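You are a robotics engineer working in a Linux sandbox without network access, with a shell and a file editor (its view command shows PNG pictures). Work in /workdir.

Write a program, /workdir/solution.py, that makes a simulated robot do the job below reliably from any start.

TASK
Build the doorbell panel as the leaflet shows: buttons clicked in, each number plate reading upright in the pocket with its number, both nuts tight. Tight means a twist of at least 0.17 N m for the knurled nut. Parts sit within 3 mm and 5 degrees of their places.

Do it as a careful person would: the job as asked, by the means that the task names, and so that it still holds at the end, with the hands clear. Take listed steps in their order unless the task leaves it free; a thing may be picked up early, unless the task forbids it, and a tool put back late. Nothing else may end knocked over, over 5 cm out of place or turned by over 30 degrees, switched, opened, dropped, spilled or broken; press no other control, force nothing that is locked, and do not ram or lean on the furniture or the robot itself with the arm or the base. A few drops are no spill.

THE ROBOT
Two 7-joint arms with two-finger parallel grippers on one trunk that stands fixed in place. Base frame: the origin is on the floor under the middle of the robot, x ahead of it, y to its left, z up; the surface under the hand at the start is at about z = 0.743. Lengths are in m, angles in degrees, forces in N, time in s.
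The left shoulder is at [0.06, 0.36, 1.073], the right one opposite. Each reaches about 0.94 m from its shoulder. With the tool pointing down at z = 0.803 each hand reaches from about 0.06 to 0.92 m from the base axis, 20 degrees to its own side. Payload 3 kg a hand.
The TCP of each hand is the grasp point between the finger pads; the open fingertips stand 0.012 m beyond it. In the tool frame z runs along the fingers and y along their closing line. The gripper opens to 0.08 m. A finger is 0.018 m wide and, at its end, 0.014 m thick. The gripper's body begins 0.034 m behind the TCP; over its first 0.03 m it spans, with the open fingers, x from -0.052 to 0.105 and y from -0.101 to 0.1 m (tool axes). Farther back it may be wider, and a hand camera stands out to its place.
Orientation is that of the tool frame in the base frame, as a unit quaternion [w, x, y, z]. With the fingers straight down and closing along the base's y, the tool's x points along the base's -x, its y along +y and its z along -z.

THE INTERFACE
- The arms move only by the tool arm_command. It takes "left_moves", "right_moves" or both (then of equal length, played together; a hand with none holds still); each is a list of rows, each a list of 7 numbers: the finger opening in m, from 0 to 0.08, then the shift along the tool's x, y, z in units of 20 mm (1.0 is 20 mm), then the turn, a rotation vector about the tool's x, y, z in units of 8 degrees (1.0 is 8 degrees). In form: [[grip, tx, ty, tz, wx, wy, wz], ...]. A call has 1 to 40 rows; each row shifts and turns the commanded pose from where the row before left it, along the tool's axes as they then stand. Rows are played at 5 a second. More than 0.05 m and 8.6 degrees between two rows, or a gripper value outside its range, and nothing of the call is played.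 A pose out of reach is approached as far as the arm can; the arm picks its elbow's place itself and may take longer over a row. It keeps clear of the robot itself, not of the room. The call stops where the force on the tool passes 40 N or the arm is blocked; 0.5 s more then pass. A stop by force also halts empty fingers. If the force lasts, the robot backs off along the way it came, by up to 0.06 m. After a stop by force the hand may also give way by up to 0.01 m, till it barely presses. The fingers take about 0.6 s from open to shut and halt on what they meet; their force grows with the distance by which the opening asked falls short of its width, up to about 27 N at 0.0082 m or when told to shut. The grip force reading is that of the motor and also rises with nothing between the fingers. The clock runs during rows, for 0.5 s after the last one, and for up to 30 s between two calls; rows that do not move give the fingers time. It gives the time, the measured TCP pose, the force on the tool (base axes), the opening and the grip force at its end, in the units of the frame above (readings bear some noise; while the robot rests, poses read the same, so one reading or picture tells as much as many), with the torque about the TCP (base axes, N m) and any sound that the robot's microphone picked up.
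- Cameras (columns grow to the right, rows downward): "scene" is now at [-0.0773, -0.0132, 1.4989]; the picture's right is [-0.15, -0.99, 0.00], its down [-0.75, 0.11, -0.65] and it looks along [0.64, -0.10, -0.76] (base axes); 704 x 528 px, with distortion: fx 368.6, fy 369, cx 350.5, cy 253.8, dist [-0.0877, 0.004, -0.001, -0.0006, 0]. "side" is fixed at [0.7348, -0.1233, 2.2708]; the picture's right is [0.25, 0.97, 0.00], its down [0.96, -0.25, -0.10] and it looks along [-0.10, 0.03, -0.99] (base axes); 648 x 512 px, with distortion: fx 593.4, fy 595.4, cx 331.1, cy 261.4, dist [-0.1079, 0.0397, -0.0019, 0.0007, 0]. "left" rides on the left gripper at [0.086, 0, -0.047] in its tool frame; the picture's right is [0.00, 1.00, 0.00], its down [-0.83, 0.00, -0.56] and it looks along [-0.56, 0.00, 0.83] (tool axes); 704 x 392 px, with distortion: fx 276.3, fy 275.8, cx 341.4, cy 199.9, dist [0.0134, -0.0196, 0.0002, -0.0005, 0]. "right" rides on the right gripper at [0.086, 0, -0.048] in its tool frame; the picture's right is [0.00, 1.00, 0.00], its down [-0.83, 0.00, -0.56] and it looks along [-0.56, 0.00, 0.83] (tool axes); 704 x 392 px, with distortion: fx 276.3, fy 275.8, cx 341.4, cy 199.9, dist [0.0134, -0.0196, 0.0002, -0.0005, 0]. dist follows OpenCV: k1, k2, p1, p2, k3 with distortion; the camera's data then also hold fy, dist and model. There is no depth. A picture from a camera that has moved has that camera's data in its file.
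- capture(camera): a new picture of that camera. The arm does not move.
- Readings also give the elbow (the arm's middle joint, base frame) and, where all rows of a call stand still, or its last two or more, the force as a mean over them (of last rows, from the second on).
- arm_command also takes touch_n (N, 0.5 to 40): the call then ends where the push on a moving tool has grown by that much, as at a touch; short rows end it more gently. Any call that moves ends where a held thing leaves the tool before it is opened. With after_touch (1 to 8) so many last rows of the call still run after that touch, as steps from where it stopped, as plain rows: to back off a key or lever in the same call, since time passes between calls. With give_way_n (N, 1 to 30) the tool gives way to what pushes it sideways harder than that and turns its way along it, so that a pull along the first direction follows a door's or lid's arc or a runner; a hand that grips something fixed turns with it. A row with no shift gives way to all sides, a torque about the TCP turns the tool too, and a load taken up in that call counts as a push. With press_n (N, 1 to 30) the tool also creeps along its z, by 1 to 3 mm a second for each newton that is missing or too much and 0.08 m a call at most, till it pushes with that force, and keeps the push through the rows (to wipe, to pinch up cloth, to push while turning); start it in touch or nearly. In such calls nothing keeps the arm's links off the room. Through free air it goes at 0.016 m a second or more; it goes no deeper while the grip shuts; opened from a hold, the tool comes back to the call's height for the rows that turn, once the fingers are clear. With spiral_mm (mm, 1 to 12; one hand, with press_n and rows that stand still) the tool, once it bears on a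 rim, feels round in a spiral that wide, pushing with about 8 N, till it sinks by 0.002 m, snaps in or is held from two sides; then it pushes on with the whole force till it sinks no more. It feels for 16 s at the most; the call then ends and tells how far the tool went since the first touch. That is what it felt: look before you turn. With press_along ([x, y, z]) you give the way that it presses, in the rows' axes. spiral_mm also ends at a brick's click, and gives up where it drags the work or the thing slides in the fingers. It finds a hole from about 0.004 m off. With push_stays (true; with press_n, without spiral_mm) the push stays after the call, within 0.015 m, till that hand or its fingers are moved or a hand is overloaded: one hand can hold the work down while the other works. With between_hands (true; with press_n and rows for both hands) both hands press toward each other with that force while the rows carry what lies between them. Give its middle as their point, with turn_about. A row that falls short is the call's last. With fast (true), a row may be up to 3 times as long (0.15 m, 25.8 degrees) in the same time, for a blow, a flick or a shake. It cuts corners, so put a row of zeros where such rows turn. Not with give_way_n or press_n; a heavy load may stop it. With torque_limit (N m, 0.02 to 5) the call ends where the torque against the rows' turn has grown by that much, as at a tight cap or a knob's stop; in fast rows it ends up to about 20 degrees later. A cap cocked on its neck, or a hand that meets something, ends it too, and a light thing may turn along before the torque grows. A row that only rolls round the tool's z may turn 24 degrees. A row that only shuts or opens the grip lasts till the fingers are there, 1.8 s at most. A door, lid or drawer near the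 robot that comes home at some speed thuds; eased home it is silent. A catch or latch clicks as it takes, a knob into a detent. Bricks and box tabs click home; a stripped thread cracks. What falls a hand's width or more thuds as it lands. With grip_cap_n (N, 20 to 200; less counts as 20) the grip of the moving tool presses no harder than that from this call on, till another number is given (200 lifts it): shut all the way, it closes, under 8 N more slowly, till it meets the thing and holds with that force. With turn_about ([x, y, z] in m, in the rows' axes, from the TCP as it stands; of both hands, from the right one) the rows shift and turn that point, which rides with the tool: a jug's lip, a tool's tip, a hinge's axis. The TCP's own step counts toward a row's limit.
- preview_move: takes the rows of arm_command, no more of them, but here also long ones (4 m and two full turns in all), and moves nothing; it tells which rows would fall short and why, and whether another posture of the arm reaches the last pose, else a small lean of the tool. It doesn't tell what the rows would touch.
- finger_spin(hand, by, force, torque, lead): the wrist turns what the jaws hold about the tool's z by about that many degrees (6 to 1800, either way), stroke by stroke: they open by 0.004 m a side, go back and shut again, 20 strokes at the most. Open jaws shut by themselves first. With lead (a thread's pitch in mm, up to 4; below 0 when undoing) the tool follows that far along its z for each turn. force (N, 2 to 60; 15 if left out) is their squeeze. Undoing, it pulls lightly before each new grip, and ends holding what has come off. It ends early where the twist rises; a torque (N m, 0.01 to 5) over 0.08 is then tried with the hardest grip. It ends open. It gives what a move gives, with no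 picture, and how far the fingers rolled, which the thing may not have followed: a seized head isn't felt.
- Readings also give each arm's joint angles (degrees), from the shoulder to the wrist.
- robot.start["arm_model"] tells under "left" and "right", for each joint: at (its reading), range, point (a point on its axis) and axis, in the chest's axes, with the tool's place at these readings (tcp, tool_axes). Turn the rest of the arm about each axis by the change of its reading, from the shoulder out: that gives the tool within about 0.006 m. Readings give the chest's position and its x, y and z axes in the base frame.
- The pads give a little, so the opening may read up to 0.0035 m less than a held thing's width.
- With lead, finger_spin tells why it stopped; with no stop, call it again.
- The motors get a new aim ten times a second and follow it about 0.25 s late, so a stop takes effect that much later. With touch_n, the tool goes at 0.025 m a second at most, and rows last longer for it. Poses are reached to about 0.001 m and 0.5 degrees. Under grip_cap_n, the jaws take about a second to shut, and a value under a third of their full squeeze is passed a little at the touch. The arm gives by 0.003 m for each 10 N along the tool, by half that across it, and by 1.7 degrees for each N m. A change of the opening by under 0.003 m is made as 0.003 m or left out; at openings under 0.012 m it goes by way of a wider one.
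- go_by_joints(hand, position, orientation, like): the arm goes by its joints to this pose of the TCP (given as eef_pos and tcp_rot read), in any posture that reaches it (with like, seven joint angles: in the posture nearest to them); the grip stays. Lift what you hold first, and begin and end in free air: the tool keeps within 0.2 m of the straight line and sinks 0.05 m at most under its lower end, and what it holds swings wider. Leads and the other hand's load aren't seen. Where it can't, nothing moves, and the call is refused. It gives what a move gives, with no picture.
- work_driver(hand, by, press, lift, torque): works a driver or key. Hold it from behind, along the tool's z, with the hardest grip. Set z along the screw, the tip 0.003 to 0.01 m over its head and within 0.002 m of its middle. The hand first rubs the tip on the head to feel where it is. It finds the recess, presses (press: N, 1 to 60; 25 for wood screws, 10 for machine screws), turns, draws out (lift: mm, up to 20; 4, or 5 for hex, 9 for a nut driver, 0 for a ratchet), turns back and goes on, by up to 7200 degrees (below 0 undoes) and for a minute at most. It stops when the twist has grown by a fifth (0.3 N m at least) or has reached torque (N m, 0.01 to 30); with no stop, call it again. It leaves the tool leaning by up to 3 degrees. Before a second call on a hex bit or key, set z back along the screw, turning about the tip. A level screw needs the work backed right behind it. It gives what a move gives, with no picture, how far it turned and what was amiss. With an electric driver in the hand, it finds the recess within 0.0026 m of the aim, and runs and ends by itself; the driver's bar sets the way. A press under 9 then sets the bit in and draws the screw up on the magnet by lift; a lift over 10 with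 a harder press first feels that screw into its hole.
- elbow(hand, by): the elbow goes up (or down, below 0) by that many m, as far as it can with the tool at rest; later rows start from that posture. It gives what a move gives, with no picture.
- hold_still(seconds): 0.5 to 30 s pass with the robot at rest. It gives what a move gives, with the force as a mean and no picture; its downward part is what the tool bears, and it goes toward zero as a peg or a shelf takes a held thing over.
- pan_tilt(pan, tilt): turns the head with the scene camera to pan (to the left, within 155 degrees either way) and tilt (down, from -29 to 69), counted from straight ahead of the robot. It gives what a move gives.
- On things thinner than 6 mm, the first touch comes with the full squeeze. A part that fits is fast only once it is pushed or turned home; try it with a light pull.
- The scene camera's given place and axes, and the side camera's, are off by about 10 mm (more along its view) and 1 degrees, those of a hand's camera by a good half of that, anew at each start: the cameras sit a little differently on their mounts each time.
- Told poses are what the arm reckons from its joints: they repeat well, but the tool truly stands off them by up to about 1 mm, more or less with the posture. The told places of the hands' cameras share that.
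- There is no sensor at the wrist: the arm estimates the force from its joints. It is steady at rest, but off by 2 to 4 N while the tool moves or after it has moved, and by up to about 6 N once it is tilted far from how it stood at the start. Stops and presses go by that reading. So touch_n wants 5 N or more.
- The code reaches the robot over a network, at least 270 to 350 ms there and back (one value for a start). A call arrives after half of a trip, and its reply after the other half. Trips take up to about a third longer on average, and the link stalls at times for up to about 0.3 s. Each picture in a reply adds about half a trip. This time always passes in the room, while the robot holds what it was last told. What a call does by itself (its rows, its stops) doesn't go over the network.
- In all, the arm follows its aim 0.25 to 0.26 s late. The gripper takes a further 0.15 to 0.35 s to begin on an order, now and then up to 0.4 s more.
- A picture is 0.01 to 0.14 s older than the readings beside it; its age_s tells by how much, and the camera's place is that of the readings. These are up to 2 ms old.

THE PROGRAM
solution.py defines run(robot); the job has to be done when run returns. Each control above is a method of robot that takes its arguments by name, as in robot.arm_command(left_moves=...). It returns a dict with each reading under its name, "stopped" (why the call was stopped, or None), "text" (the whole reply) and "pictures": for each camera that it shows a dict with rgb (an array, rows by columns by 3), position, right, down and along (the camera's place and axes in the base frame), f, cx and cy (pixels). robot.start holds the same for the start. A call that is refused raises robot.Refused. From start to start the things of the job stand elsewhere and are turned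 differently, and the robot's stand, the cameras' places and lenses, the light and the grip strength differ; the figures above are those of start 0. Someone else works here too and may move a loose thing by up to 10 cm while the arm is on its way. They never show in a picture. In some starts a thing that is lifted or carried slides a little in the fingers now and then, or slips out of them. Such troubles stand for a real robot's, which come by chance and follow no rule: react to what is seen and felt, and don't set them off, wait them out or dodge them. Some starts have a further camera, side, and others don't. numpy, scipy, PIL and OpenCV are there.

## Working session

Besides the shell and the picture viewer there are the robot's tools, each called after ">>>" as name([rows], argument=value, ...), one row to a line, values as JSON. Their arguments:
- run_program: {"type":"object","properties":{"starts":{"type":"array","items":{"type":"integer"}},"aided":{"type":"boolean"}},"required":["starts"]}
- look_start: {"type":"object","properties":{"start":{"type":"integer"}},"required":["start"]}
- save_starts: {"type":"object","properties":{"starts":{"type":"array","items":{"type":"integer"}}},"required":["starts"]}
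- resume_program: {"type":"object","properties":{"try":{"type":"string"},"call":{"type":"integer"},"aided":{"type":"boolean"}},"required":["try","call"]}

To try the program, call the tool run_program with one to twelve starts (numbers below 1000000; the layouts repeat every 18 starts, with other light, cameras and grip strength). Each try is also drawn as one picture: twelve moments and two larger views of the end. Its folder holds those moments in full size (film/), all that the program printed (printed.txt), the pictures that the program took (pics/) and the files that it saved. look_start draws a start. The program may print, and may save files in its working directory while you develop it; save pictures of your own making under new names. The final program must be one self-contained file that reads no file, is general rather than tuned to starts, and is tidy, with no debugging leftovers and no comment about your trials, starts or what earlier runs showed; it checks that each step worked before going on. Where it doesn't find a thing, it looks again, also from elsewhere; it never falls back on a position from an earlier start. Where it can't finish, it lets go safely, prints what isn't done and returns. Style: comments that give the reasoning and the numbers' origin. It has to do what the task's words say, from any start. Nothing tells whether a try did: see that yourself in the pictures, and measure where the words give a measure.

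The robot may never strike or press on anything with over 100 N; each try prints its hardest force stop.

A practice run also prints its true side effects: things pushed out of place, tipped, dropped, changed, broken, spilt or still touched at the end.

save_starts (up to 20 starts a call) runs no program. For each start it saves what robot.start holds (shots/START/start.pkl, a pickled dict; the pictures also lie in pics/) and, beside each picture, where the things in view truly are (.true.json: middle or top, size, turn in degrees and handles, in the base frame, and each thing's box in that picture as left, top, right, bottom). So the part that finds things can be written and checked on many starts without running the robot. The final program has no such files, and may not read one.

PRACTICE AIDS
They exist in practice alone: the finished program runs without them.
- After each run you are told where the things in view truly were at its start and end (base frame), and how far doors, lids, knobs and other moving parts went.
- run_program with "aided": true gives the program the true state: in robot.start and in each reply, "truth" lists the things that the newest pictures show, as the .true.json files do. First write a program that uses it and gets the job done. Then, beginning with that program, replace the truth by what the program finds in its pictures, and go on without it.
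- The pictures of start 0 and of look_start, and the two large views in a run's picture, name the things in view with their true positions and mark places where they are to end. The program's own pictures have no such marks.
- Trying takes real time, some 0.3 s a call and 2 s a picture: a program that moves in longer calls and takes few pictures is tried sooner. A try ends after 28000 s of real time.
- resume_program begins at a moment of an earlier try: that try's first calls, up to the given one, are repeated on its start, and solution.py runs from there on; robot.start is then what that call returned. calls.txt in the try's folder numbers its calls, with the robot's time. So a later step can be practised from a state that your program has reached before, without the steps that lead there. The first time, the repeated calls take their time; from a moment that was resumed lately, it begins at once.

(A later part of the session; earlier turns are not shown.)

View /workdir/runs/002_start1/pics/000_scene.png

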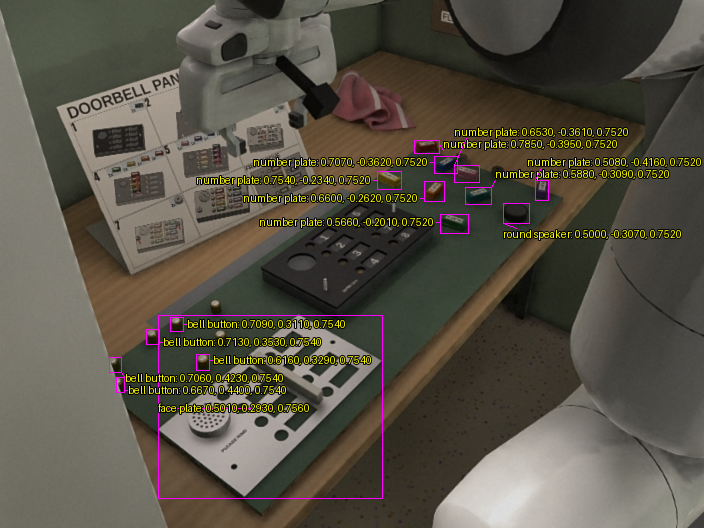

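```bash
cd /workdir && python3 -c "
import pickle,numpy as np,cv2
for s in range(18):
    d=pickle.load(open(f'shots/{s}/start.pkl','rb'))
    print(s,list(d['pictures']), d.get('head pan, tilt'), d['left_eef_pos'], d['right_eef_pos'], d['chest position'])
    for c,p in d['pictures'].items():
        print('   ',c,p['position'],p['along'],p['f'],p['rgb'].shape,p.get('dist'),p.get('model'))
"
python3 -c "
import cv2,numpy as np
for c in ['scene','side']:
  for k in range(3):
    ims=[cv2.resize(cv2.imread(f'/workdir/shots/{s}/pics/000_{c}.png'),(640,480)) for s in range(k*6,k*6+6)]
    cv2.imwrite(f'/workdir/tmp/{c}{k}.png',np.vstack([np.hstack(ims[:3]),np.hstack(ims[3:])]))
"
```

```text
0 ['scene', 'right', 'left', 'side'] [-8.7, 49.5] [0.4793, 0.0765, 1.0443] [0.5248, -0.3438, 1.0593] [0.0, 0.0002, 1.073]
    scene [-0.0773 -0.0132  1.4989] [ 0.6426 -0.098  -0.7599] 368.6 (528, 704, 3) [-0.0877  0.004  -0.001  -0.0006  0.    ] radial
    right [ 0.4381 -0.3437  1.1075] [ 5.633e-01 -2.000e-04 -8.263e-01] 276.3 (392, 704, 3) [ 0.0134 -0.0196  0.0002 -0.0005  0.    ] radial
    left [0.3934 0.0766 1.0912] [ 0.5638  0.     -0.826 ] 276.3 (392, 704, 3) [ 0.0134 -0.0196  0.0002 -0.0005  0.    ] radial
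    side [ 0.7348 -0.1233  2.2708] [-0.0962  0.0251 -0.995 ] 593.4 (512, 648, 3) [-0.1079  0.0397 -0.0019  0.0007  0.    ] radial
1 ['scene', 'right', 'left', 'side'] None [0.5648, 0.2149, 1.0957] [0.4701, -0.2638, 1.0643] [0.0001, 0.0001, 1.0731]
    scene [0.0191 0.6318 1.4424] [ 0.5571 -0.5676 -0.6062] 662.7 (528, 704, 3) [-0.0877  0.004  -0.001  -0.0006  0.    ] radial
    right [ 0.3838 -0.2635  1.1125] [ 5.608e-01 -7.000e-04 -8.279e-01] 276.3 (392, 704, 3) [ 0.0134 -0.0196  0.0002 -0.0005  0.    ] radial
    left [0.479  0.2151 1.1432] [ 5.611e-01 -6.000e-04 -8.278e-01] 276.3 (392, 704, 3) [ 0.0134 -0.0196  0.0002 -0.0005  0.    ] radial
    side [0.2279 0.381  2.1483] [ 0.2477 -0.2535 -0.9351] 625.7 (512, 648, 3) [-0.1079  0.0397 -0.0019  0.0007  0.    ] radial
2 ['scene', 'right', 'left', 'side'] None [0.4873, 0.2211, 1.0679] [0.6306, -0.2889, 1.0956] [-0.0002, 0.0, 1.073]
    scene [0.7579 0.5633 1.6888] [-0.156  -0.4575 -0.8754] 480.7 (528, 704, 3) [-0.0877  0.004  -0.001  -0.0006  0.    ] radial
    right [ 0.5441 -0.2886  1.1438] [ 5.620e-01  5.000e-04 -8.271e-01] 276.3 (392, 704, 3) [ 0.0134 -0.0196  0.0002 -0.0005  0.    ] radial
    left [0.4014 0.2212 1.1153] [ 0.5606  0.0009 -0.8281] 276.3 (392, 704, 3) [ 0.0134 -0.0196  0.0002 -0.0005  0.    ] radial
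    side [0.1514 0.2619 2.1756] [ 0.2894 -0.1621 -0.9434] 625.7 (512, 648, 3) [-0.1079  0.0397 -0.0019  0.0007  0.    ] radial
3 ['scene', 'right', 'left', 'side'] None [0.408, 0.045, 1.0846] [0.4548, -0.2639, 1.0306] [-0.0, 0.0, 1.0728]
    scene [0.0747 0.5996 1.4503] [ 0.6066 -0.5591 -0.5652] 599.5 (528, 704, 3) [-0.0877  0.004  -0.001  -0.0006  0.    ] radial
    right [ 0.3684 -0.2638  1.0788] [ 0.5631 -0.0018 -0.8264] 276.3 (392, 704, 3) [ 0.0134 -0.0196  0.0002 -0.0005  0.    ] radial
    left [0.3221 0.0452 1.1321] [ 5.611e-01  2.000e-04 -8.278e-01] 276.3 (392, 704, 3) [ 0.0134 -0.0196  0.0002 -0.0005  0.    ] radial
    side [ 0.5195 -0.0743  1.9473] [ 0.0799  0.0014 -0.9968] 453.6 (512, 648, 3) [-0.1079  0.0397 -0.0019  0.0007  0.    ] radial
4 ['scene', 'right', 'left', 'side'] None [0.6023, 0.3442, 1.0255] [0.4055, -0.0636, 1.0731] [0.0002, -0.0002, 1.073]
    scene [0.1382 0.4059 2.223 ] [ 0.3064 -0.2103 -0.9284] 669.2 (528, 704, 3) [-0.0877  0.004  -0.001  -0.0006  0.    ] radial
    right [ 0.319  -0.0632  1.1213] [ 5.629e-01  1.000e-04 -8.265e-01] 276.3 (392, 704, 3) [ 0.0134 -0.0196  0.0002 -0.0005  0.    ] radial
    left [0.5165 0.3443 1.0731] [ 5.623e-01 -6.000e-04 -8.269e-01] 276.3 (392, 704, 3) [ 0.0134 -0.0196  0.0002 -0.0005  0.    ] radial
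    side [0.789  0.2881 2.2646] [-0.1241 -0.1455 -0.9815] 548.6 (512, 648, 3) [-0.1079  0.0397 -0.0019  0.0007  0.    ] radial
5 ['scene', 'right', 'left', 'side'] None [0.5102, 0.1752, 1.0766] [0.5738, -0.291, 1.0521] [-0.0, -0.0001, 1.073]
    scene [0.341  0.1639 1.9118] [ 0.2859 -0.0695 -0.9557] 644.1 (528, 704, 3) [-0.0877  0.004  -0.001  -0.0006  0.    ] radial
    right [ 0.4877 -0.2904  1.1001] [ 0.5605 -0.0011 -0.8282] 276.3 (392, 704, 3) [ 0.0134 -0.0196  0.0002 -0.0005  0.    ] radial
    left [0.4241 0.1756 1.124 ] [ 5.606e-01 -7.000e-04 -8.281e-01] 276.3 (392, 704, 3) [ 0.0134 -0.0196  0.0002 -0.0005  0.    ] radial
    side [ 0.8156 -0.2259  1.8915] [-0.1995  0.1251 -0.9719] 451.3 (512, 648, 3) [-0.1079  0.0397 -0.0019  0.0007  0.    ] radial
6 ['scene', 'right', 'left', 'side'] None [0.5923, 0.2454, 1.062] [0.5616, -0.2303, 0.9962] [-0.0001, -0.0, 1.073]
    scene [ 0.2897 -0.5531  1.6346] [ 0.3556  0.4817 -0.8009] 475.4 (528, 704, 3) [-0.0877  0.004  -0.001  -0.0006  0.    ] radial
    right [ 0.4753 -0.2297  1.0443] [ 5.615e-01  5.000e-04 -8.274e-01] 276.3 (392, 704, 3) [ 0.0134 -0.0196  0.0002 -0.0005  0.    ] radial
    left [0.5068 0.2456 1.1094] [ 0.561   0.0013 -0.8278] 276.3 (392, 704, 3) [ 0.0134 -0.0196  0.0002 -0.0005  0.    ] radial
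    side [0.8677 0.1541 1.8173] [-0.201  -0.0977 -0.9747] 513.7 (512, 648, 3) [-0.1079  0.0397 -0.0019  0.0007  0.    ] radial
7 ['scene', 'right', 'left', 'side'] None [0.4055, 0.0605, 1.0615] [0.5084, -0.3318, 1.0922] [0.0, -0.0001, 1.0728]
    scene [0.1505 0.6918 1.4212] [ 0.3815 -0.707  -0.5954] 588.5 (528, 704, 3) [-0.0877  0.004  -0.001  -0.0006  0.    ] radial
    right [ 0.4219 -0.3313  1.1401] [ 5.625e-01  3.000e-04 -8.268e-01] 276.3 (392, 704, 3) [ 0.0134 -0.0196  0.0002 -0.0005  0.    ] radial
    left [0.3198 0.0608 1.1089] [ 5.615e-01  3.000e-04 -8.275e-01] 276.3 (392, 704, 3) [ 0.0134 -0.0196  0.0002 -0.0005  0.    ] radial
    side [0.3846 0.242  1.831 ] [ 0.0858 -0.2641 -0.9607] 492.9 (512, 648, 3) [-0.1079  0.0397 -0.0019  0.0007  0.    ] radial
8 ['scene', 'right', 'left', 'side'] None [0.5556, 0.2774, 1.0815] [0.5201, -0.2471, 1.0735] [-0.0, -0.0001, 1.0732]
    scene [0.0709 0.6737 1.4762] [ 0.5358 -0.5673 -0.6254] 586.4 (528, 704, 3) [-0.0877  0.004  -0.001  -0.0006  0.    ] radial
    right [ 0.4339 -0.2466  1.1217] [ 0.5637 -0.0013 -0.8259] 276.3 (392, 704, 3) [ 0.0134 -0.0196  0.0002 -0.0005  0.    ] radial
    left [0.4694 0.2779 1.1289] [ 0.5641 -0.0012 -0.8257] 276.3 (392, 704, 3) [ 0.0134 -0.0196  0.0002 -0.0005  0.    ] radial
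    side [ 0.4434 -0.199   1.8481] [ 0.1753  0.1404 -0.9745] 504.9 (512, 648, 3) [-0.1079  0.0397 -0.0019  0.0007  0.    ] radial
9 ['scene', 'right', 'left', 'side'] None [0.4352, 0.2915, 1.0816] [0.6197, -0.2141, 1.037] [-0.0002, -0.0, 1.073]
    scene [0.3583 0.2732 1.8235] [ 0.2975 -0.1202 -0.9471] 609.2 (528, 704, 3) [-0.0877  0.004  -0.001  -0.0006  0.    ] radial
    right [ 0.5333 -0.2139  1.0852] [ 5.609e-01  7.000e-04 -8.279e-01] 276.3 (392, 704, 3) [ 0.0134 -0.0196  0.0002 -0.0005  0.    ] radial
    left [0.3491 0.2918 1.1288] [ 0.5601  0.001  -0.8284] 276.3 (392, 704, 3) [ 0.0134 -0.0196  0.0002 -0.0005  0.    ] radial
    side [0.7725 0.0113 2.2248] [-0.0653  0.1046 -0.9924] 604.4 (512, 648, 3) [-0.1079  0.0397 -0.0019  0.0007  0.    ] radial
10 ['scene', 'right', 'left', 'side'] None [0.5786, 0.2655, 1.0674] [0.565, -0.2841, 1.0524] [-0.0001, -0.0001, 1.073]
    scene [0.0181 0.6276 1.468 ] [ 0.6337 -0.4808 -0.606 ] 660.8 (528, 704, 3) [-0.0877  0.004  -0.001  -0.0006  0.    ] radial
    right [ 0.4785 -0.2835  1.1003] [ 5.619e-01  1.000e-04 -8.272e-01] 276.3 (392, 704, 3) [ 0.0134 -0.0196  0.0002 -0.0005  0.    ] radial
    left [0.4945 0.2658 1.1122] [ 5.621e-01 -1.000e-04 -8.270e-01] 276.3 (392, 704, 3) [ 0.0134 -0.0196  0.0002 -0.0005  0.    ] radial
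    side [ 0.5179 -0.6163  1.7064] [ 0.0781  0.5894 -0.804 ] 452.2 (512, 648, 3) [-0.1079  0.0397 -0.0019  0.0007  0.    ] radial
11 ['scene', 'right', 'left', 'side'] None [0.644, 0.1558, 0.9997] [0.4457, -0.2838, 1.0167] [0.0, -0.0002, 1.0732]
    scene [ 0.2758 -0.5848  1.7037] [ 0.2692  0.3816 -0.8843] 460.8 (528, 704, 3) [-0.0877  0.004  -0.001  -0.0006  0.    ] radial
    right [ 0.3592 -0.2833  1.0648] [ 5.614e-01 -1.000e-04 -8.276e-01] 276.3 (392, 704, 3) [ 0.0134 -0.0196  0.0002 -0.0005  0.    ] radial
    left [0.5592 0.156  1.0447] [ 5.615e-01  1.000e-04 -8.275e-01] 276.3 (392, 704, 3) [ 0.0134 -0.0196  0.0002 -0.0005  0.    ] radial
    side [0.7369 0.2579 2.1811] [-0.105  -0.2551 -0.9612] 499.3 (512, 648, 3) [-0.1079  0.0397 -0.0019  0.0007  0.    ] radial
12 ['scene', 'right', 'left', 'side'] None [0.6098, 0.2788, 1.0267] [0.6483, -0.1697, 1.0161] [-0.0001, 0.0, 1.073]
    scene [0.2765 0.3199 1.8867] [ 0.2239 -0.2558 -0.9404] 611.1 (528, 704, 3) [-0.0877  0.004  -0.001  -0.0006  0.    ] radial
    right [ 0.5621 -0.1697  1.0642] [ 0.5625  0.0013 -0.8268] 276.3 (392, 704, 3) [ 0.0134 -0.0196  0.0002 -0.0005  0.    ] radial
    left [0.5239 0.2792 1.074 ] [ 5.626e-01  1.000e-04 -8.267e-01] 276.3 (392, 704, 3) [ 0.0134 -0.0196  0.0002 -0.0005  0.    ] radial
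    side [ 0.5943 -0.3984  2.2157] [-0.0734  0.2506 -0.9653] 625.7 (512, 648, 3) [-0.1079  0.0397 -0.0019  0.0007  0.    ] radial
13 ['scene', 'right', 'left', 'side'] None [0.4821, -0.0528, 0.9904] [0.0688, -0.7801, 0.9998] [-0.0001, 0.0, 1.0728]
    scene [0.5162 0.2152 1.5825] [-0.0121 -0.7072 -0.7069] 572.7 (528, 704, 3) [-0.0877  0.004  -0.001  -0.0006  0.    ] radial
    right [-0.0176 -0.7795  1.0475] [ 5.617e-01 -7.000e-04 -8.273e-01] 276.3 (392, 704, 3) [ 0.0134 -0.0196  0.0002 -0.0005  0.    ] radial
    left [ 0.3963 -0.0526  1.0378] [ 5.617e-01 -4.000e-04 -8.274e-01] 276.3 (392, 704, 3) [ 0.0134 -0.0196  0.0002 -0.0005  0.    ] radial
    side [ 0.2426 -0.2474  1.8336] [ 0.2343 -0.2893 -0.9281] 544.5 (512, 648, 3) [-0.1079  0.0397 -0.0019  0.0007  0.    ] radial
14 ['scene', 'right', 'left', 'side'] None [0.5572, 0.3815, 1.0752] [0.4822, -0.0555, 0.9928] [0.0001, 0.0001, 1.0732]
    scene [-0.0942  0.7507  1.4388] [ 0.6538 -0.4888 -0.5776] 654.3 (528, 704, 3) [-0.0877  0.004  -0.001  -0.0006  0.    ] radial
    right [ 0.3956 -0.0554  1.041 ] [ 0.5632 -0.002  -0.8263] 276.3 (392, 704, 3) [ 0.0134 -0.0196  0.0002 -0.0005  0.    ] radial
    left [0.4712 0.3815 1.123 ] [ 0.5622 -0.0018 -0.827 ] 276.3 (392, 704, 3) [ 0.0134 -0.0196  0.0002 -0.0005  0.    ] radial
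    side [0.736  0.2072 1.8903] [-0.1647 -0.0315 -0.9858] 522.9 (512, 648, 3) [-0.1079  0.0397 -0.0019  0.0007  0.    ] radial
15 ['scene', 'right', 'left', 'side'] None [0.4793, 0.2749, 1.0983] [0.4941, -0.1979, 1.0269] [-0.0001, 0.0001, 1.073]
    scene [0.4166 0.2805 1.8363] [ 0.2979 -0.1814 -0.9372] 669.2 (528, 704, 3) [-0.0877  0.004  -0.001  -0.0006  0.    ] radial
    right [ 0.4079 -0.1973  1.075 ] [ 5.607e-01 -5.000e-04 -8.280e-01] 276.3 (392, 704, 3) [ 0.0134 -0.0196  0.0002 -0.0005  0.    ] radial
    left [0.3934 0.2751 1.1455] [ 5.612e-01  3.000e-04 -8.277e-01] 276.3 (392, 704, 3) [ 0.0134 -0.0196  0.0002 -0.0005  0.    ] radial
    side [ 0.893  -0.2538  1.8326] [-0.1832  0.2774 -0.9431] 451.2 (512, 648, 3) [-0.1079  0.0397 -0.0019  0.0007  0.    ] radial
16 ['scene', 'right', 'left', 'side'] None [0.581, 0.3333, 1.0054] [0.6457, -0.1243, 1.0761] [-0.0001, 0.0, 1.0729]
    scene [ 0.1442 -0.5841  1.3943] [ 0.5115  0.6085 -0.6067] 588.9 (528, 704, 3) [-0.0877  0.004  -0.001  -0.0006  0.    ] radial
    right [ 0.5595 -0.1239  1.1242] [ 5.622e-01  5.000e-04 -8.271e-01] 276.3 (392, 704, 3) [ 0.0134 -0.0196  0.0002 -0.0005  0.    ] radial
    left [0.495  0.3333 1.0528] [ 5.621e-01  2.000e-04 -8.271e-01] 276.3 (392, 704, 3) [ 0.0134 -0.0196  0.0002 -0.0005  0.    ] radial
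    side [0.2657 0.3421 1.8241] [ 0.3558 -0.1478 -0.9228] 478.2 (512, 648, 3) [-0.1079  0.0397 -0.0019  0.0007  0.    ] radial
17 ['scene', 'right', 'left', 'side'] None [0.5427, 0.1442, 0.9929] [0.5129, -0.3236, 1.0056] [0.0, 0.0002, 1.073]
    scene [0.2739 0.2677 1.8288] [ 0.2862 -0.2364 -0.9285] 656.1 (528, 704, 3) [-0.0877  0.004  -0.001  -0.0006  0.    ] radial
    right [ 0.4267 -0.3233  1.0538] [ 5.610e-01  8.000e-04 -8.278e-01] 276.3 (392, 704, 3) [ 0.0134 -0.0196  0.0002 -0.0005  0.    ] radial
    left [0.4565 0.1445 1.0401] [ 0.5629 -0.0009 -0.8265] 276.3 (392, 704, 3) [ 0.0134 -0.0196  0.0002 -0.0005  0.    ] radial
    side [ 0.8162 -0.2872  1.8369] [-0.2552  0.1498 -0.9552] 467.4 (512, 648, 3) [-0.1079  0.0397 -0.0019  0.0007  0.    ] radial
```

View /workdir/tmp/scene0.png

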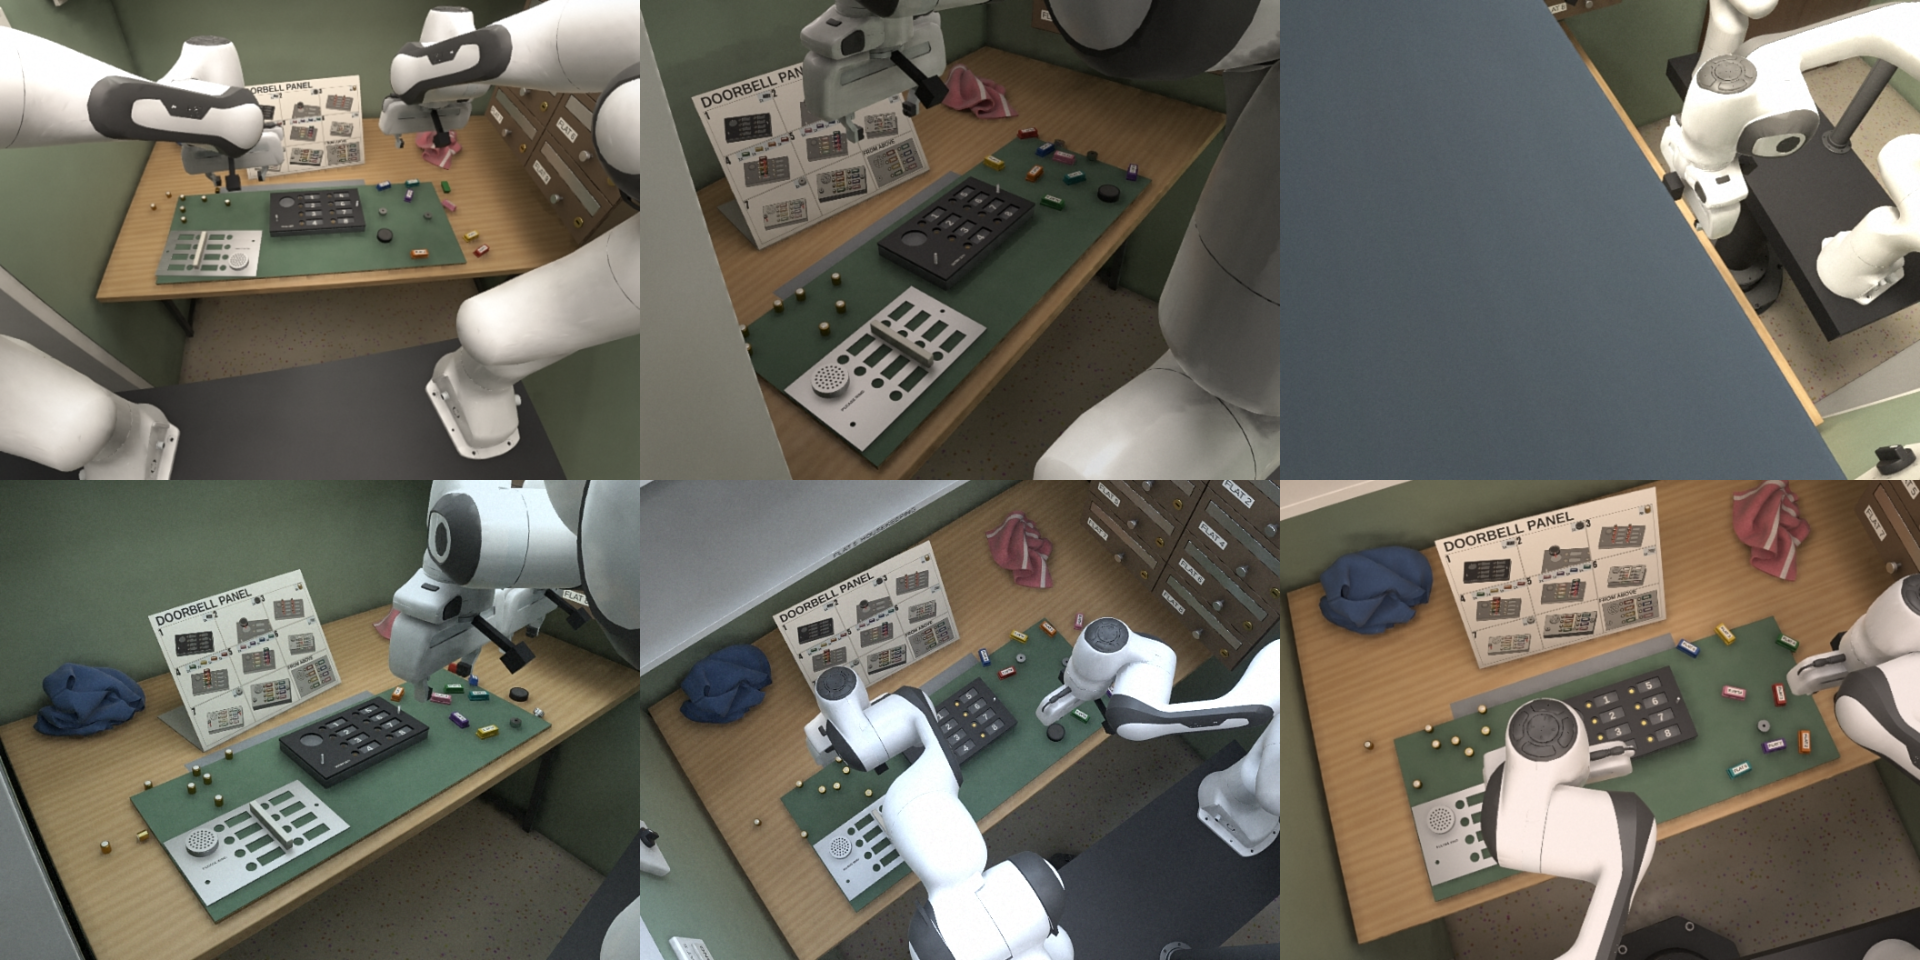

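View /workdir/tmp/scene1.png

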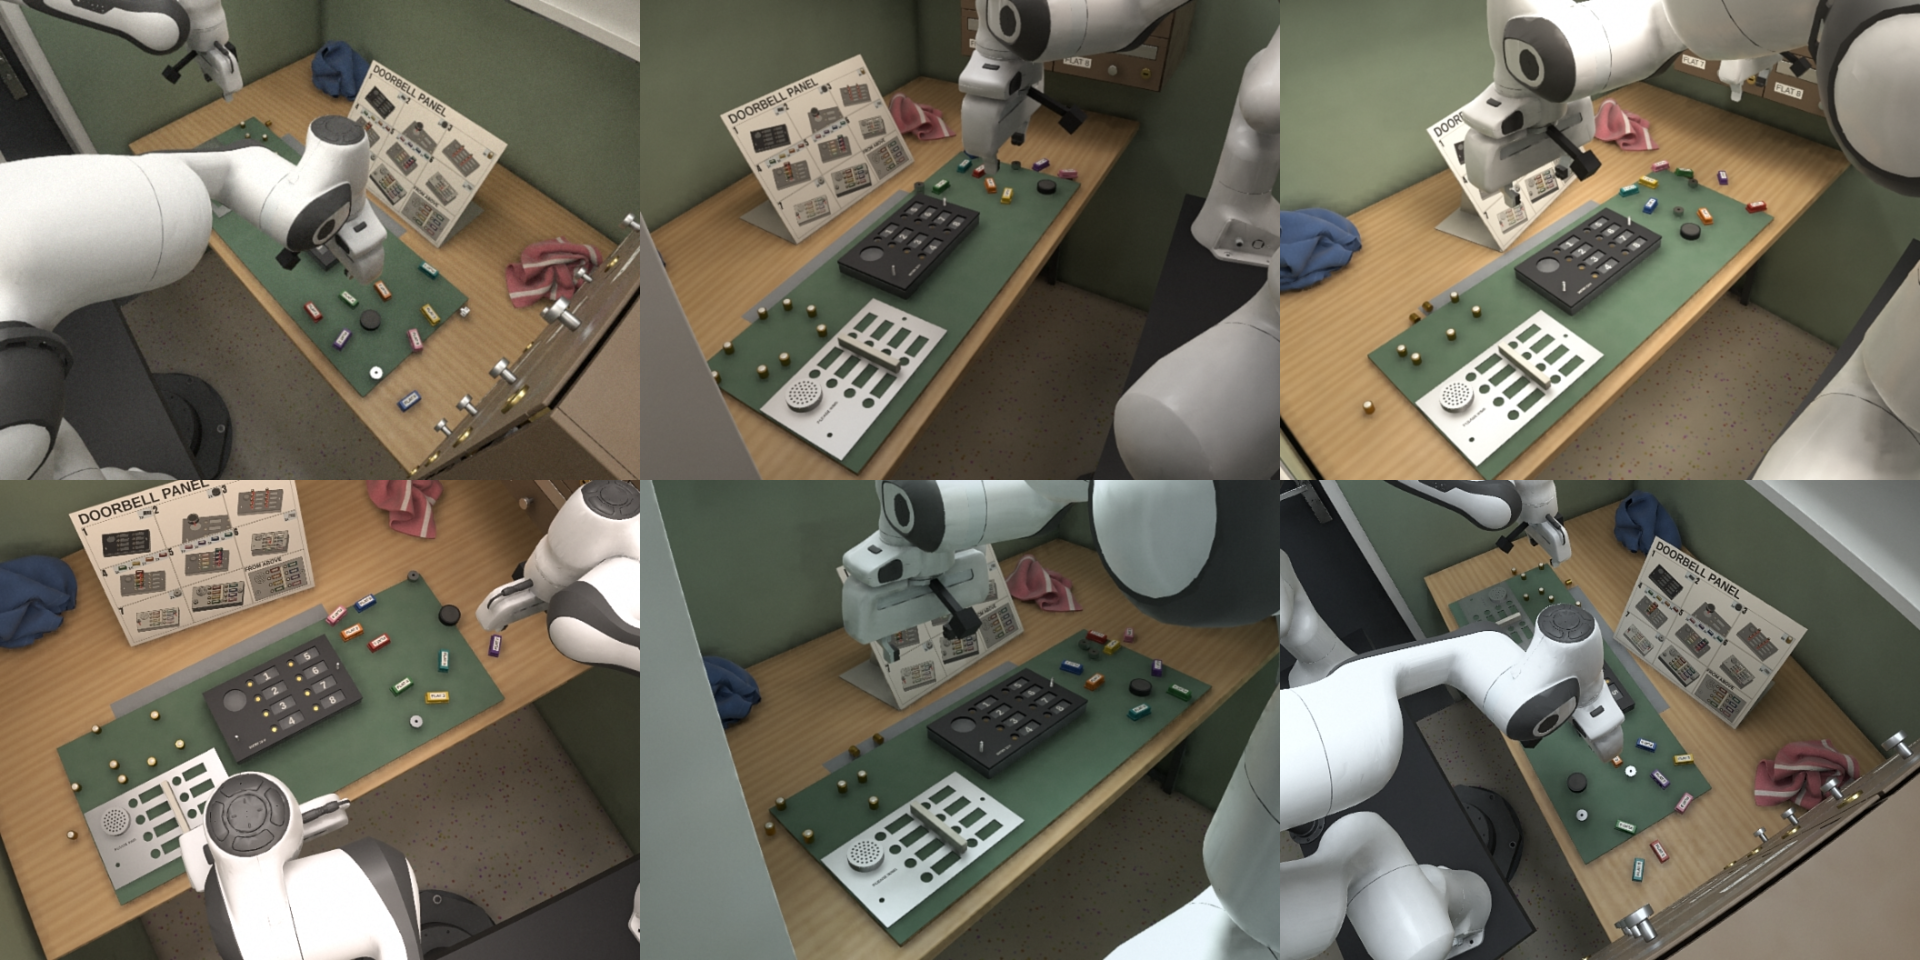

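View /workdir/tmp/scene2.png

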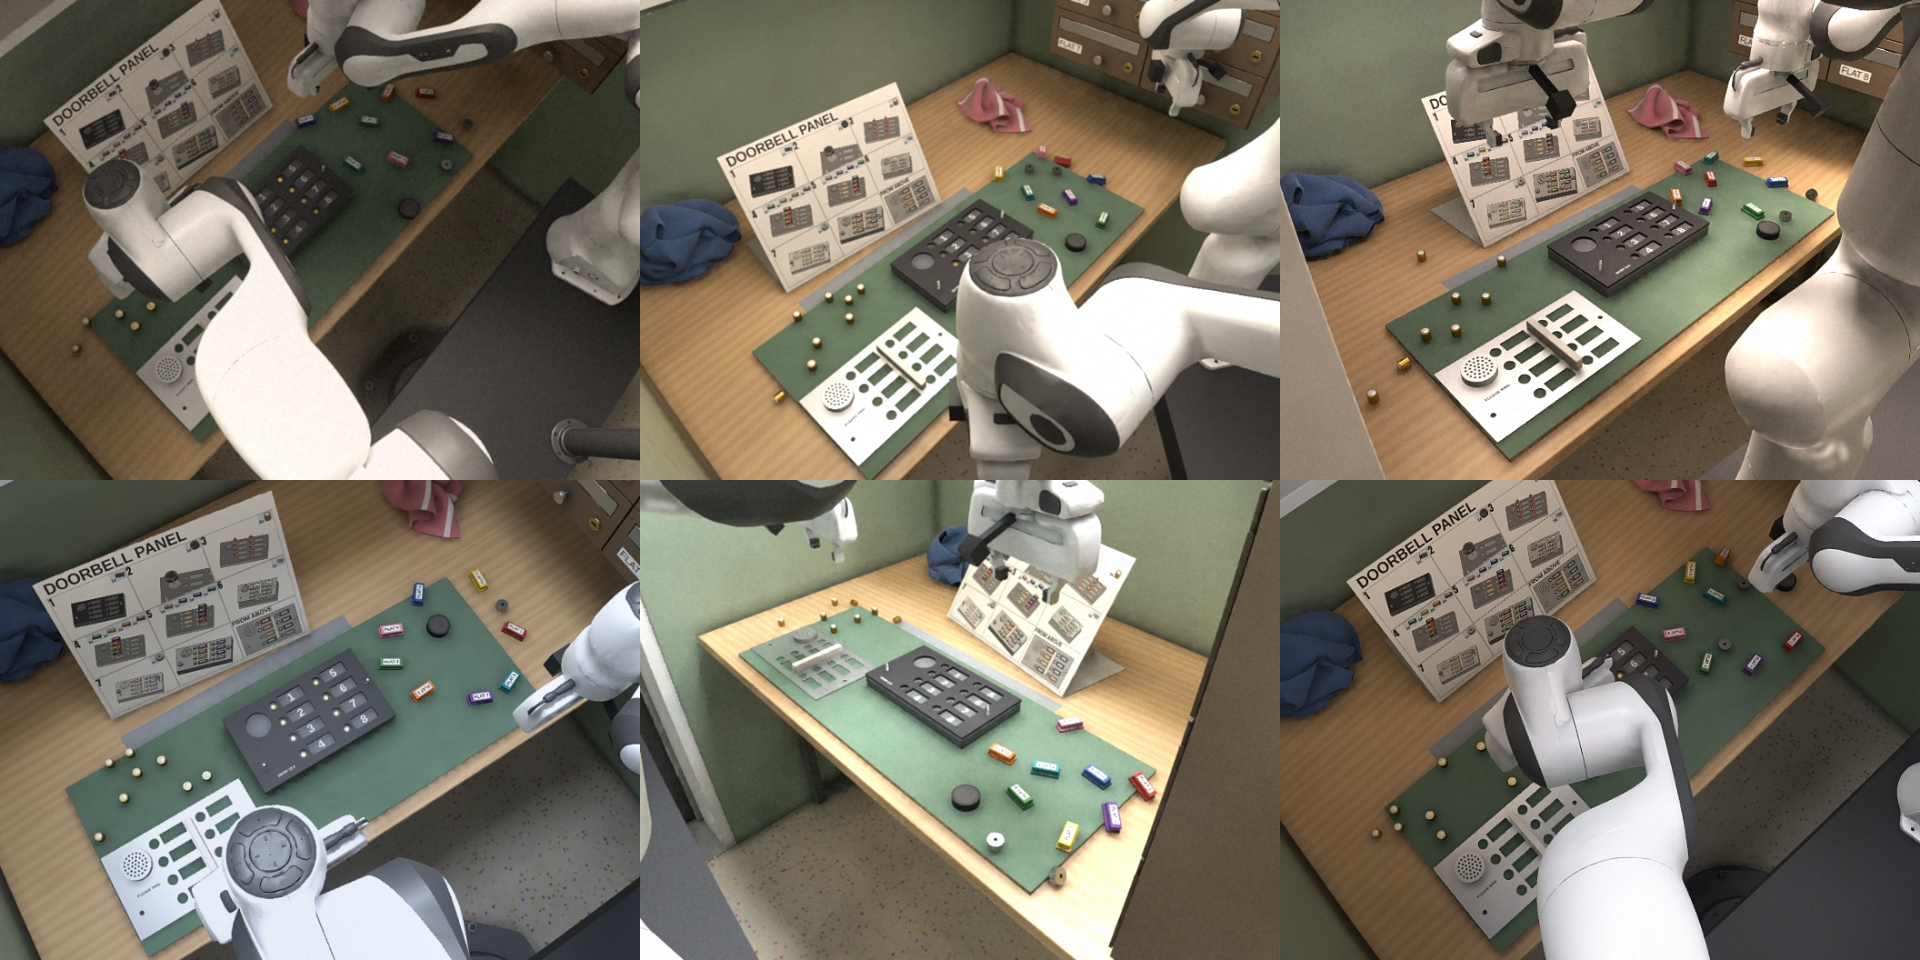

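```bash
cd /workdir && mkdir -p dev && cat > dev/base0.py <<'EOF'
import numpy as np, cv2, time, pickle, os
from scipy.spatial.transform import Rotation as Rot

def quat_R(q): return Rot.from_quat([q[1],q[2],q[3],q[0]]).as_matrix()
def Rz(d): return Rot.from_euler('z',d,degrees=True).as_matrix()
def Ry(d): return Rot.from_euler('y',d,degrees=True).as_matrix()
def Rx(d): return Rot.from_euler('x',d,degrees=True).as_matrix()
DOWN=np.diag([-1.,1,-1])
class Arm:
    def __init__(s,robot,name):
        s.r=robot; s.n=name; s.last=robot.start; s.grip=robot.start[name+'_finger_gap']; s.grip=min(.08,s.grip)
        s.p=np.array(robot.start[name+'_eef_pos']); s.R=quat_R(robot.start[name+'_tcp_rot'])
    def rows(s,p,R,step=0.04,ang=8):
        p=np.array(p,float)
        rv=Rot.from_matrix(s.R.T@R).as_rotvec()
        n=int(max(1,np.ceil(np.linalg.norm(p-s.p)/step),np.ceil(np.degrees(np.linalg.norm(rv))/ang)))
        rows=[];Rc=s.R
        for i in range(n):
            rows.append([s.grip,*(Rc.T@(p-s.p)/n/0.02),*(np.degrees(rv)/n/8)])
            Rc=Rc@Rot.from_rotvec(rv/n).as_matrix()
        return [[float(x) for x in r] for r in rows]
    def go(s,p=None,R=None,grip=None,step=0.04,still=0,**k):
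        if grip is not None: s.grip=grip
        if p is None: p=s.p
        if R is None: R=s.R
        rows=s.rows(p,R,step)+[[s.grip,0,0,0,0,0,0]]*still
        for i in range(0,len(rows),40):
            o=s.r.arm_command(**{s.n+'_moves':rows[i:i+40]},**k)
            if o['stopped']: break
        s.last=o
        s.p=np.array(p,float); s.R=R
        if o['stopped']: s.sync()
        print(s.n,'go',np.round(p,4),'->',o[s.n+'_eef_pos'],'F',o[s.n+'_force'],'gap',o[s.n+'_finger_gap'],o['stopped'],list(o.get('pictures',{})),'rot err',np.degrees(Rot.from_matrix(R.T@quat_R(o[s.n+'_tcp_rot'])).as_rotvec()).round(2))
        return o
    def sync(s):
        s.p=np.array(s.last[s.n+'_eef_pos']); s.R=quat_R(s.last[s.n+'_tcp_rot'])
    def look(s):
        return s.r.capture(camera=s.n)
EOF
cat dev/base0.py > solution.py; cat >> solution.py <<'EOF'
def run(robot):
    print(os.getcwd(), [a for a in dir(robot) if not a.startswith('_')])
    print(robot.start.get('truth'))
    L=Arm(robot,'left'); R=Arm(robot,'right')
    t=time.time()
    o=L.go([0.5,0.3,1.05],DOWN); print(time.time()-t); print({k:v for k,v in o.items() if k!='pictures'})
    o=R.go([0.72,-0.08,0.96],Ry(-20)@DOWN)
    t=time.time();o=R.look(); print(time.time()-t); print({k:v for k,v in o.items() if k!='pictures'})
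    for y in (0.0,-0.08,-0.17):
        for z in (0.93,0.86):
            R.go([0.80 if z>0.9 else 0.77,y,z],Ry(-20)@DOWN); R.look()
    R.go([0.7,-0.08,0.96],DOWN)
    R.go([0.68,-0.1,0.93],Ry(34)@DOWN); o=R.look(); print(o.get('truth'))
    R.go([0.66,-0.1,0.86],Ry(20)@DOWN); o=R.look(); print(o.get('truth'))
    R.go([0.62,-0.4,0.95],Ry(34)@DOWN); o=R.look(); print(o.get('truth'))
    R.go([0.62,-0.38,0.83],DOWN); o=R.look(); print(o.get('truth'))
    L.go([0.6,0.21,0.93],Ry(34)@DOWN); o=L.look(); print(o.get('truth'))
    L.go([0.74,0.28,0.86],DOWN); o=L.look(); print(o.get('truth'))
EOF
```

```text
(no output)
```

>>> run_program(starts=[0], aided=true)

```text
start 0: the program ran to its end; ended at 34 s after 28 calls; force stops 0; side effects: none; picture: runs/003_start0/film.png
truly, at the start (base frame, m): round speaker middle [0.489, -0.295, 0.76], turned -134.0 degrees; number plate middle [0.395, -0.563, 0.751], turned -67.0 degrees; number plate middle [0.409, -0.373, 0.76], turned -95.0 degrees; number plate middle [0.451, -0.557, 0.751], turned -74.0 degrees; number plate middle [0.666, -0.566, 0.751], turned -9.0 degrees; number plate middle [0.696, -0.455, 0.76], turned -87.0 degrees; number plate middle [0.699, -0.355, 0.76], turned -75.0 degrees; number plate middle [0.64, -0.423, 0.76], turned 148.0 degrees; number plate middle [0.581, -0.542, 0.755], turned -152.0 degrees; face plate middle [0.518, 0.21, 0.764], turned 80.0 degrees; bell button middle [0.697, 0.304, 0.762], turned -75.0 degrees; bell button middle [0.65, 0.296, 0.762], turned 7.0 degrees; bell button middle [0.785, 0.362, 0.753], turned -61.0 degrees; bell button middle [0.702, 0.161, 0.762], turned 59.0 degrees; bell button middle [0.752, 0.309, 0.762], turned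 -18.0 degrees; bell button middle [0.734, 0.237, 0.762], turned 136.0 degrees
truly, at the end (base frame, m): round speaker middle [0.489, -0.295, 0.76], turned -134.0 degrees; number plate middle [0.395, -0.563, 0.751], turned -67.0 degrees; number plate middle [0.409, -0.373, 0.76], turned -95.0 degrees; number plate middle [0.451, -0.557, 0.751], turned -74.0 degrees; number plate middle [0.666, -0.566, 0.751], turned -9.0 degrees; number plate middle [0.696, -0.455, 0.76], turned -87.0 degrees; number plate middle [0.699, -0.355, 0.76], turned -75.0 degrees; number plate middle [0.64, -0.423, 0.76], turned 148.0 degrees; number plate middle [0.581, -0.542, 0.755], turned -152.0 degrees; face plate middle [0.518, 0.21, 0.764], turned 80.0 degrees; bell button middle [0.697, 0.304, 0.762], turned -75.0 degrees; bell button middle [0.65, 0.296, 0.762], turned 7.0 degrees; bell button middle [0.785, 0.362, 0.753], turned -61.0 degrees; bell button middle [0.702, 0.161, 0.762], turned 59.0 degrees; bell button middle [0.752, 0.309, 0.762], turned -18.0 degrees; bell button middle [0.734, 0.237, 0.762], turned 136.0 degrees
6, 0.016, 0.019], 'yaw': 136.0, 'tilt': 0, 'foot_top_z': [0.752, 0.771]}]
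left go [0.74 0.28 0.86] -> [0.7394, 0.2795, 0.86] F [-0.7, -1.5, 0.5] gap 0.08 None [] rot err [0.23 0.34 0.11]
[{'name': 'round speaker', 'centre': [0.489, -0.295, 0.76], 'size': [0.046, 0.046, 0.016], 'yaw': -134.0, 'tilt': 0, 'foot_top_z': [0.752, 0.768]}, {'name': 'number plate', 'centre': [0.395, -0.563, 0.751], 'size': [0.048, 0.022, 0.016], 'yaw': -67.0, 'tilt': 0, 'foot_top_z': [0.743, 0.759]}, {'name': 'number plate', 'centre': [0.409, -0.373, 0.76], 'size': [0.048, 0.022, 0.016], 'yaw': -95.0, 'tilt': 0, 'foot_top_z': [0.752, 0.768]}, {'name': 'number plate', 'centre': [0.451, -0.557, 0.751], 'size': [0.048, 0.022, 0.016], 'yaw': -74.0, 'tilt': 0, 'foot_top_z': [0.743, 0.759]}, {'name': 'number plate', 'centre': [0.666, -0.566, 0.751], 'size': [0.048, 0.022, 0.016], 'yaw': -9.0, 'tilt': 180, 'foot_top_z': [0.743, 0.759]}, {'name': 'number plate', 'centre': [0.696, -0.455, 0.76], 'size': [0.048, 0.022, 0.016], 'yaw': -87.0, 'tilt': 0, 'foot_top_z': [0.752, 0.768]}, {'name': 'number plate', 'centre': [0.699, -0.355, 0.76], 'size': [0.048, 0.022, 0.016], 'yaw': -75.0, 'tilt': 0, 'foot_top_z': [0.752, 0.768]}, {'name': 'number plate', 'centre': [0.64, -0.423, 0.76], 'size': [0.048, 0.022, 0.016], 'yaw': 148.0, 'tilt': 0, 'foot_top_z': [0.752, 0.768]}, {'name': 'number plate', 'centre': [0.581, -0.542, 0.755], 'size': [0.048, 0.022, 0.016], 'yaw': -152.0, 'tilt': 28, 'foot_top_z': [0.743, 0.767]}, {'name': 'face plate', 'centre': [0.518, 0.21, 0.764], 'size': [0.28, 0.16, 0.024], 'yaw': 80.0, 'tilt': 0, 'foot_top_z': [0.752, 0.776]}, {'name': 'bell button', 'centre': [0.697, 0.304, 0.762], 'size': [0.016, 0.016, 0.019], 'yaw': -75.0, 'tilt': 0, 'foot_top_z': [0.752, 0.771]}, {'name': 'bell button', 'centre': [0.65, 0.296, 0.762], 'size': [0.016, 0.016, 0.019], 'yaw':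 7.0, 'tilt': 0, 'foot_top_z': [0.752, 0.771]}, {'name': 'bell button', 'centre': [0.785, 0.362, 0.753], 'size': [0.016, 0.016, 0.019], 'yaw': -61.0, 'tilt': 0, 'foot_top_z': [0.743, 0.762]}, {'name': 'bell button', 'centre': [0.702, 0.161, 0.762], 'size': [0.016, 0.016, 0.019], 'yaw': 59.0, 'tilt': 0, 'foot_top_z': [0.752, 0.771]}, {'name': 'bell button', 'centre': [0.752, 0.309, 0.762], 'size': [0.016, 0.016, 0.019], 'yaw': -18.0, 'tilt': 0, 'foot_top_z': [0.752, 0.771]}, {'name': 'bell button', 'centre': [0.734, 0.237, 0.762], 'size': [0.016, 0.016, 0.019], 'yaw': 136.0, 'tilt': 0, 'foot_top_z': [0.752, 0.771]}]
```

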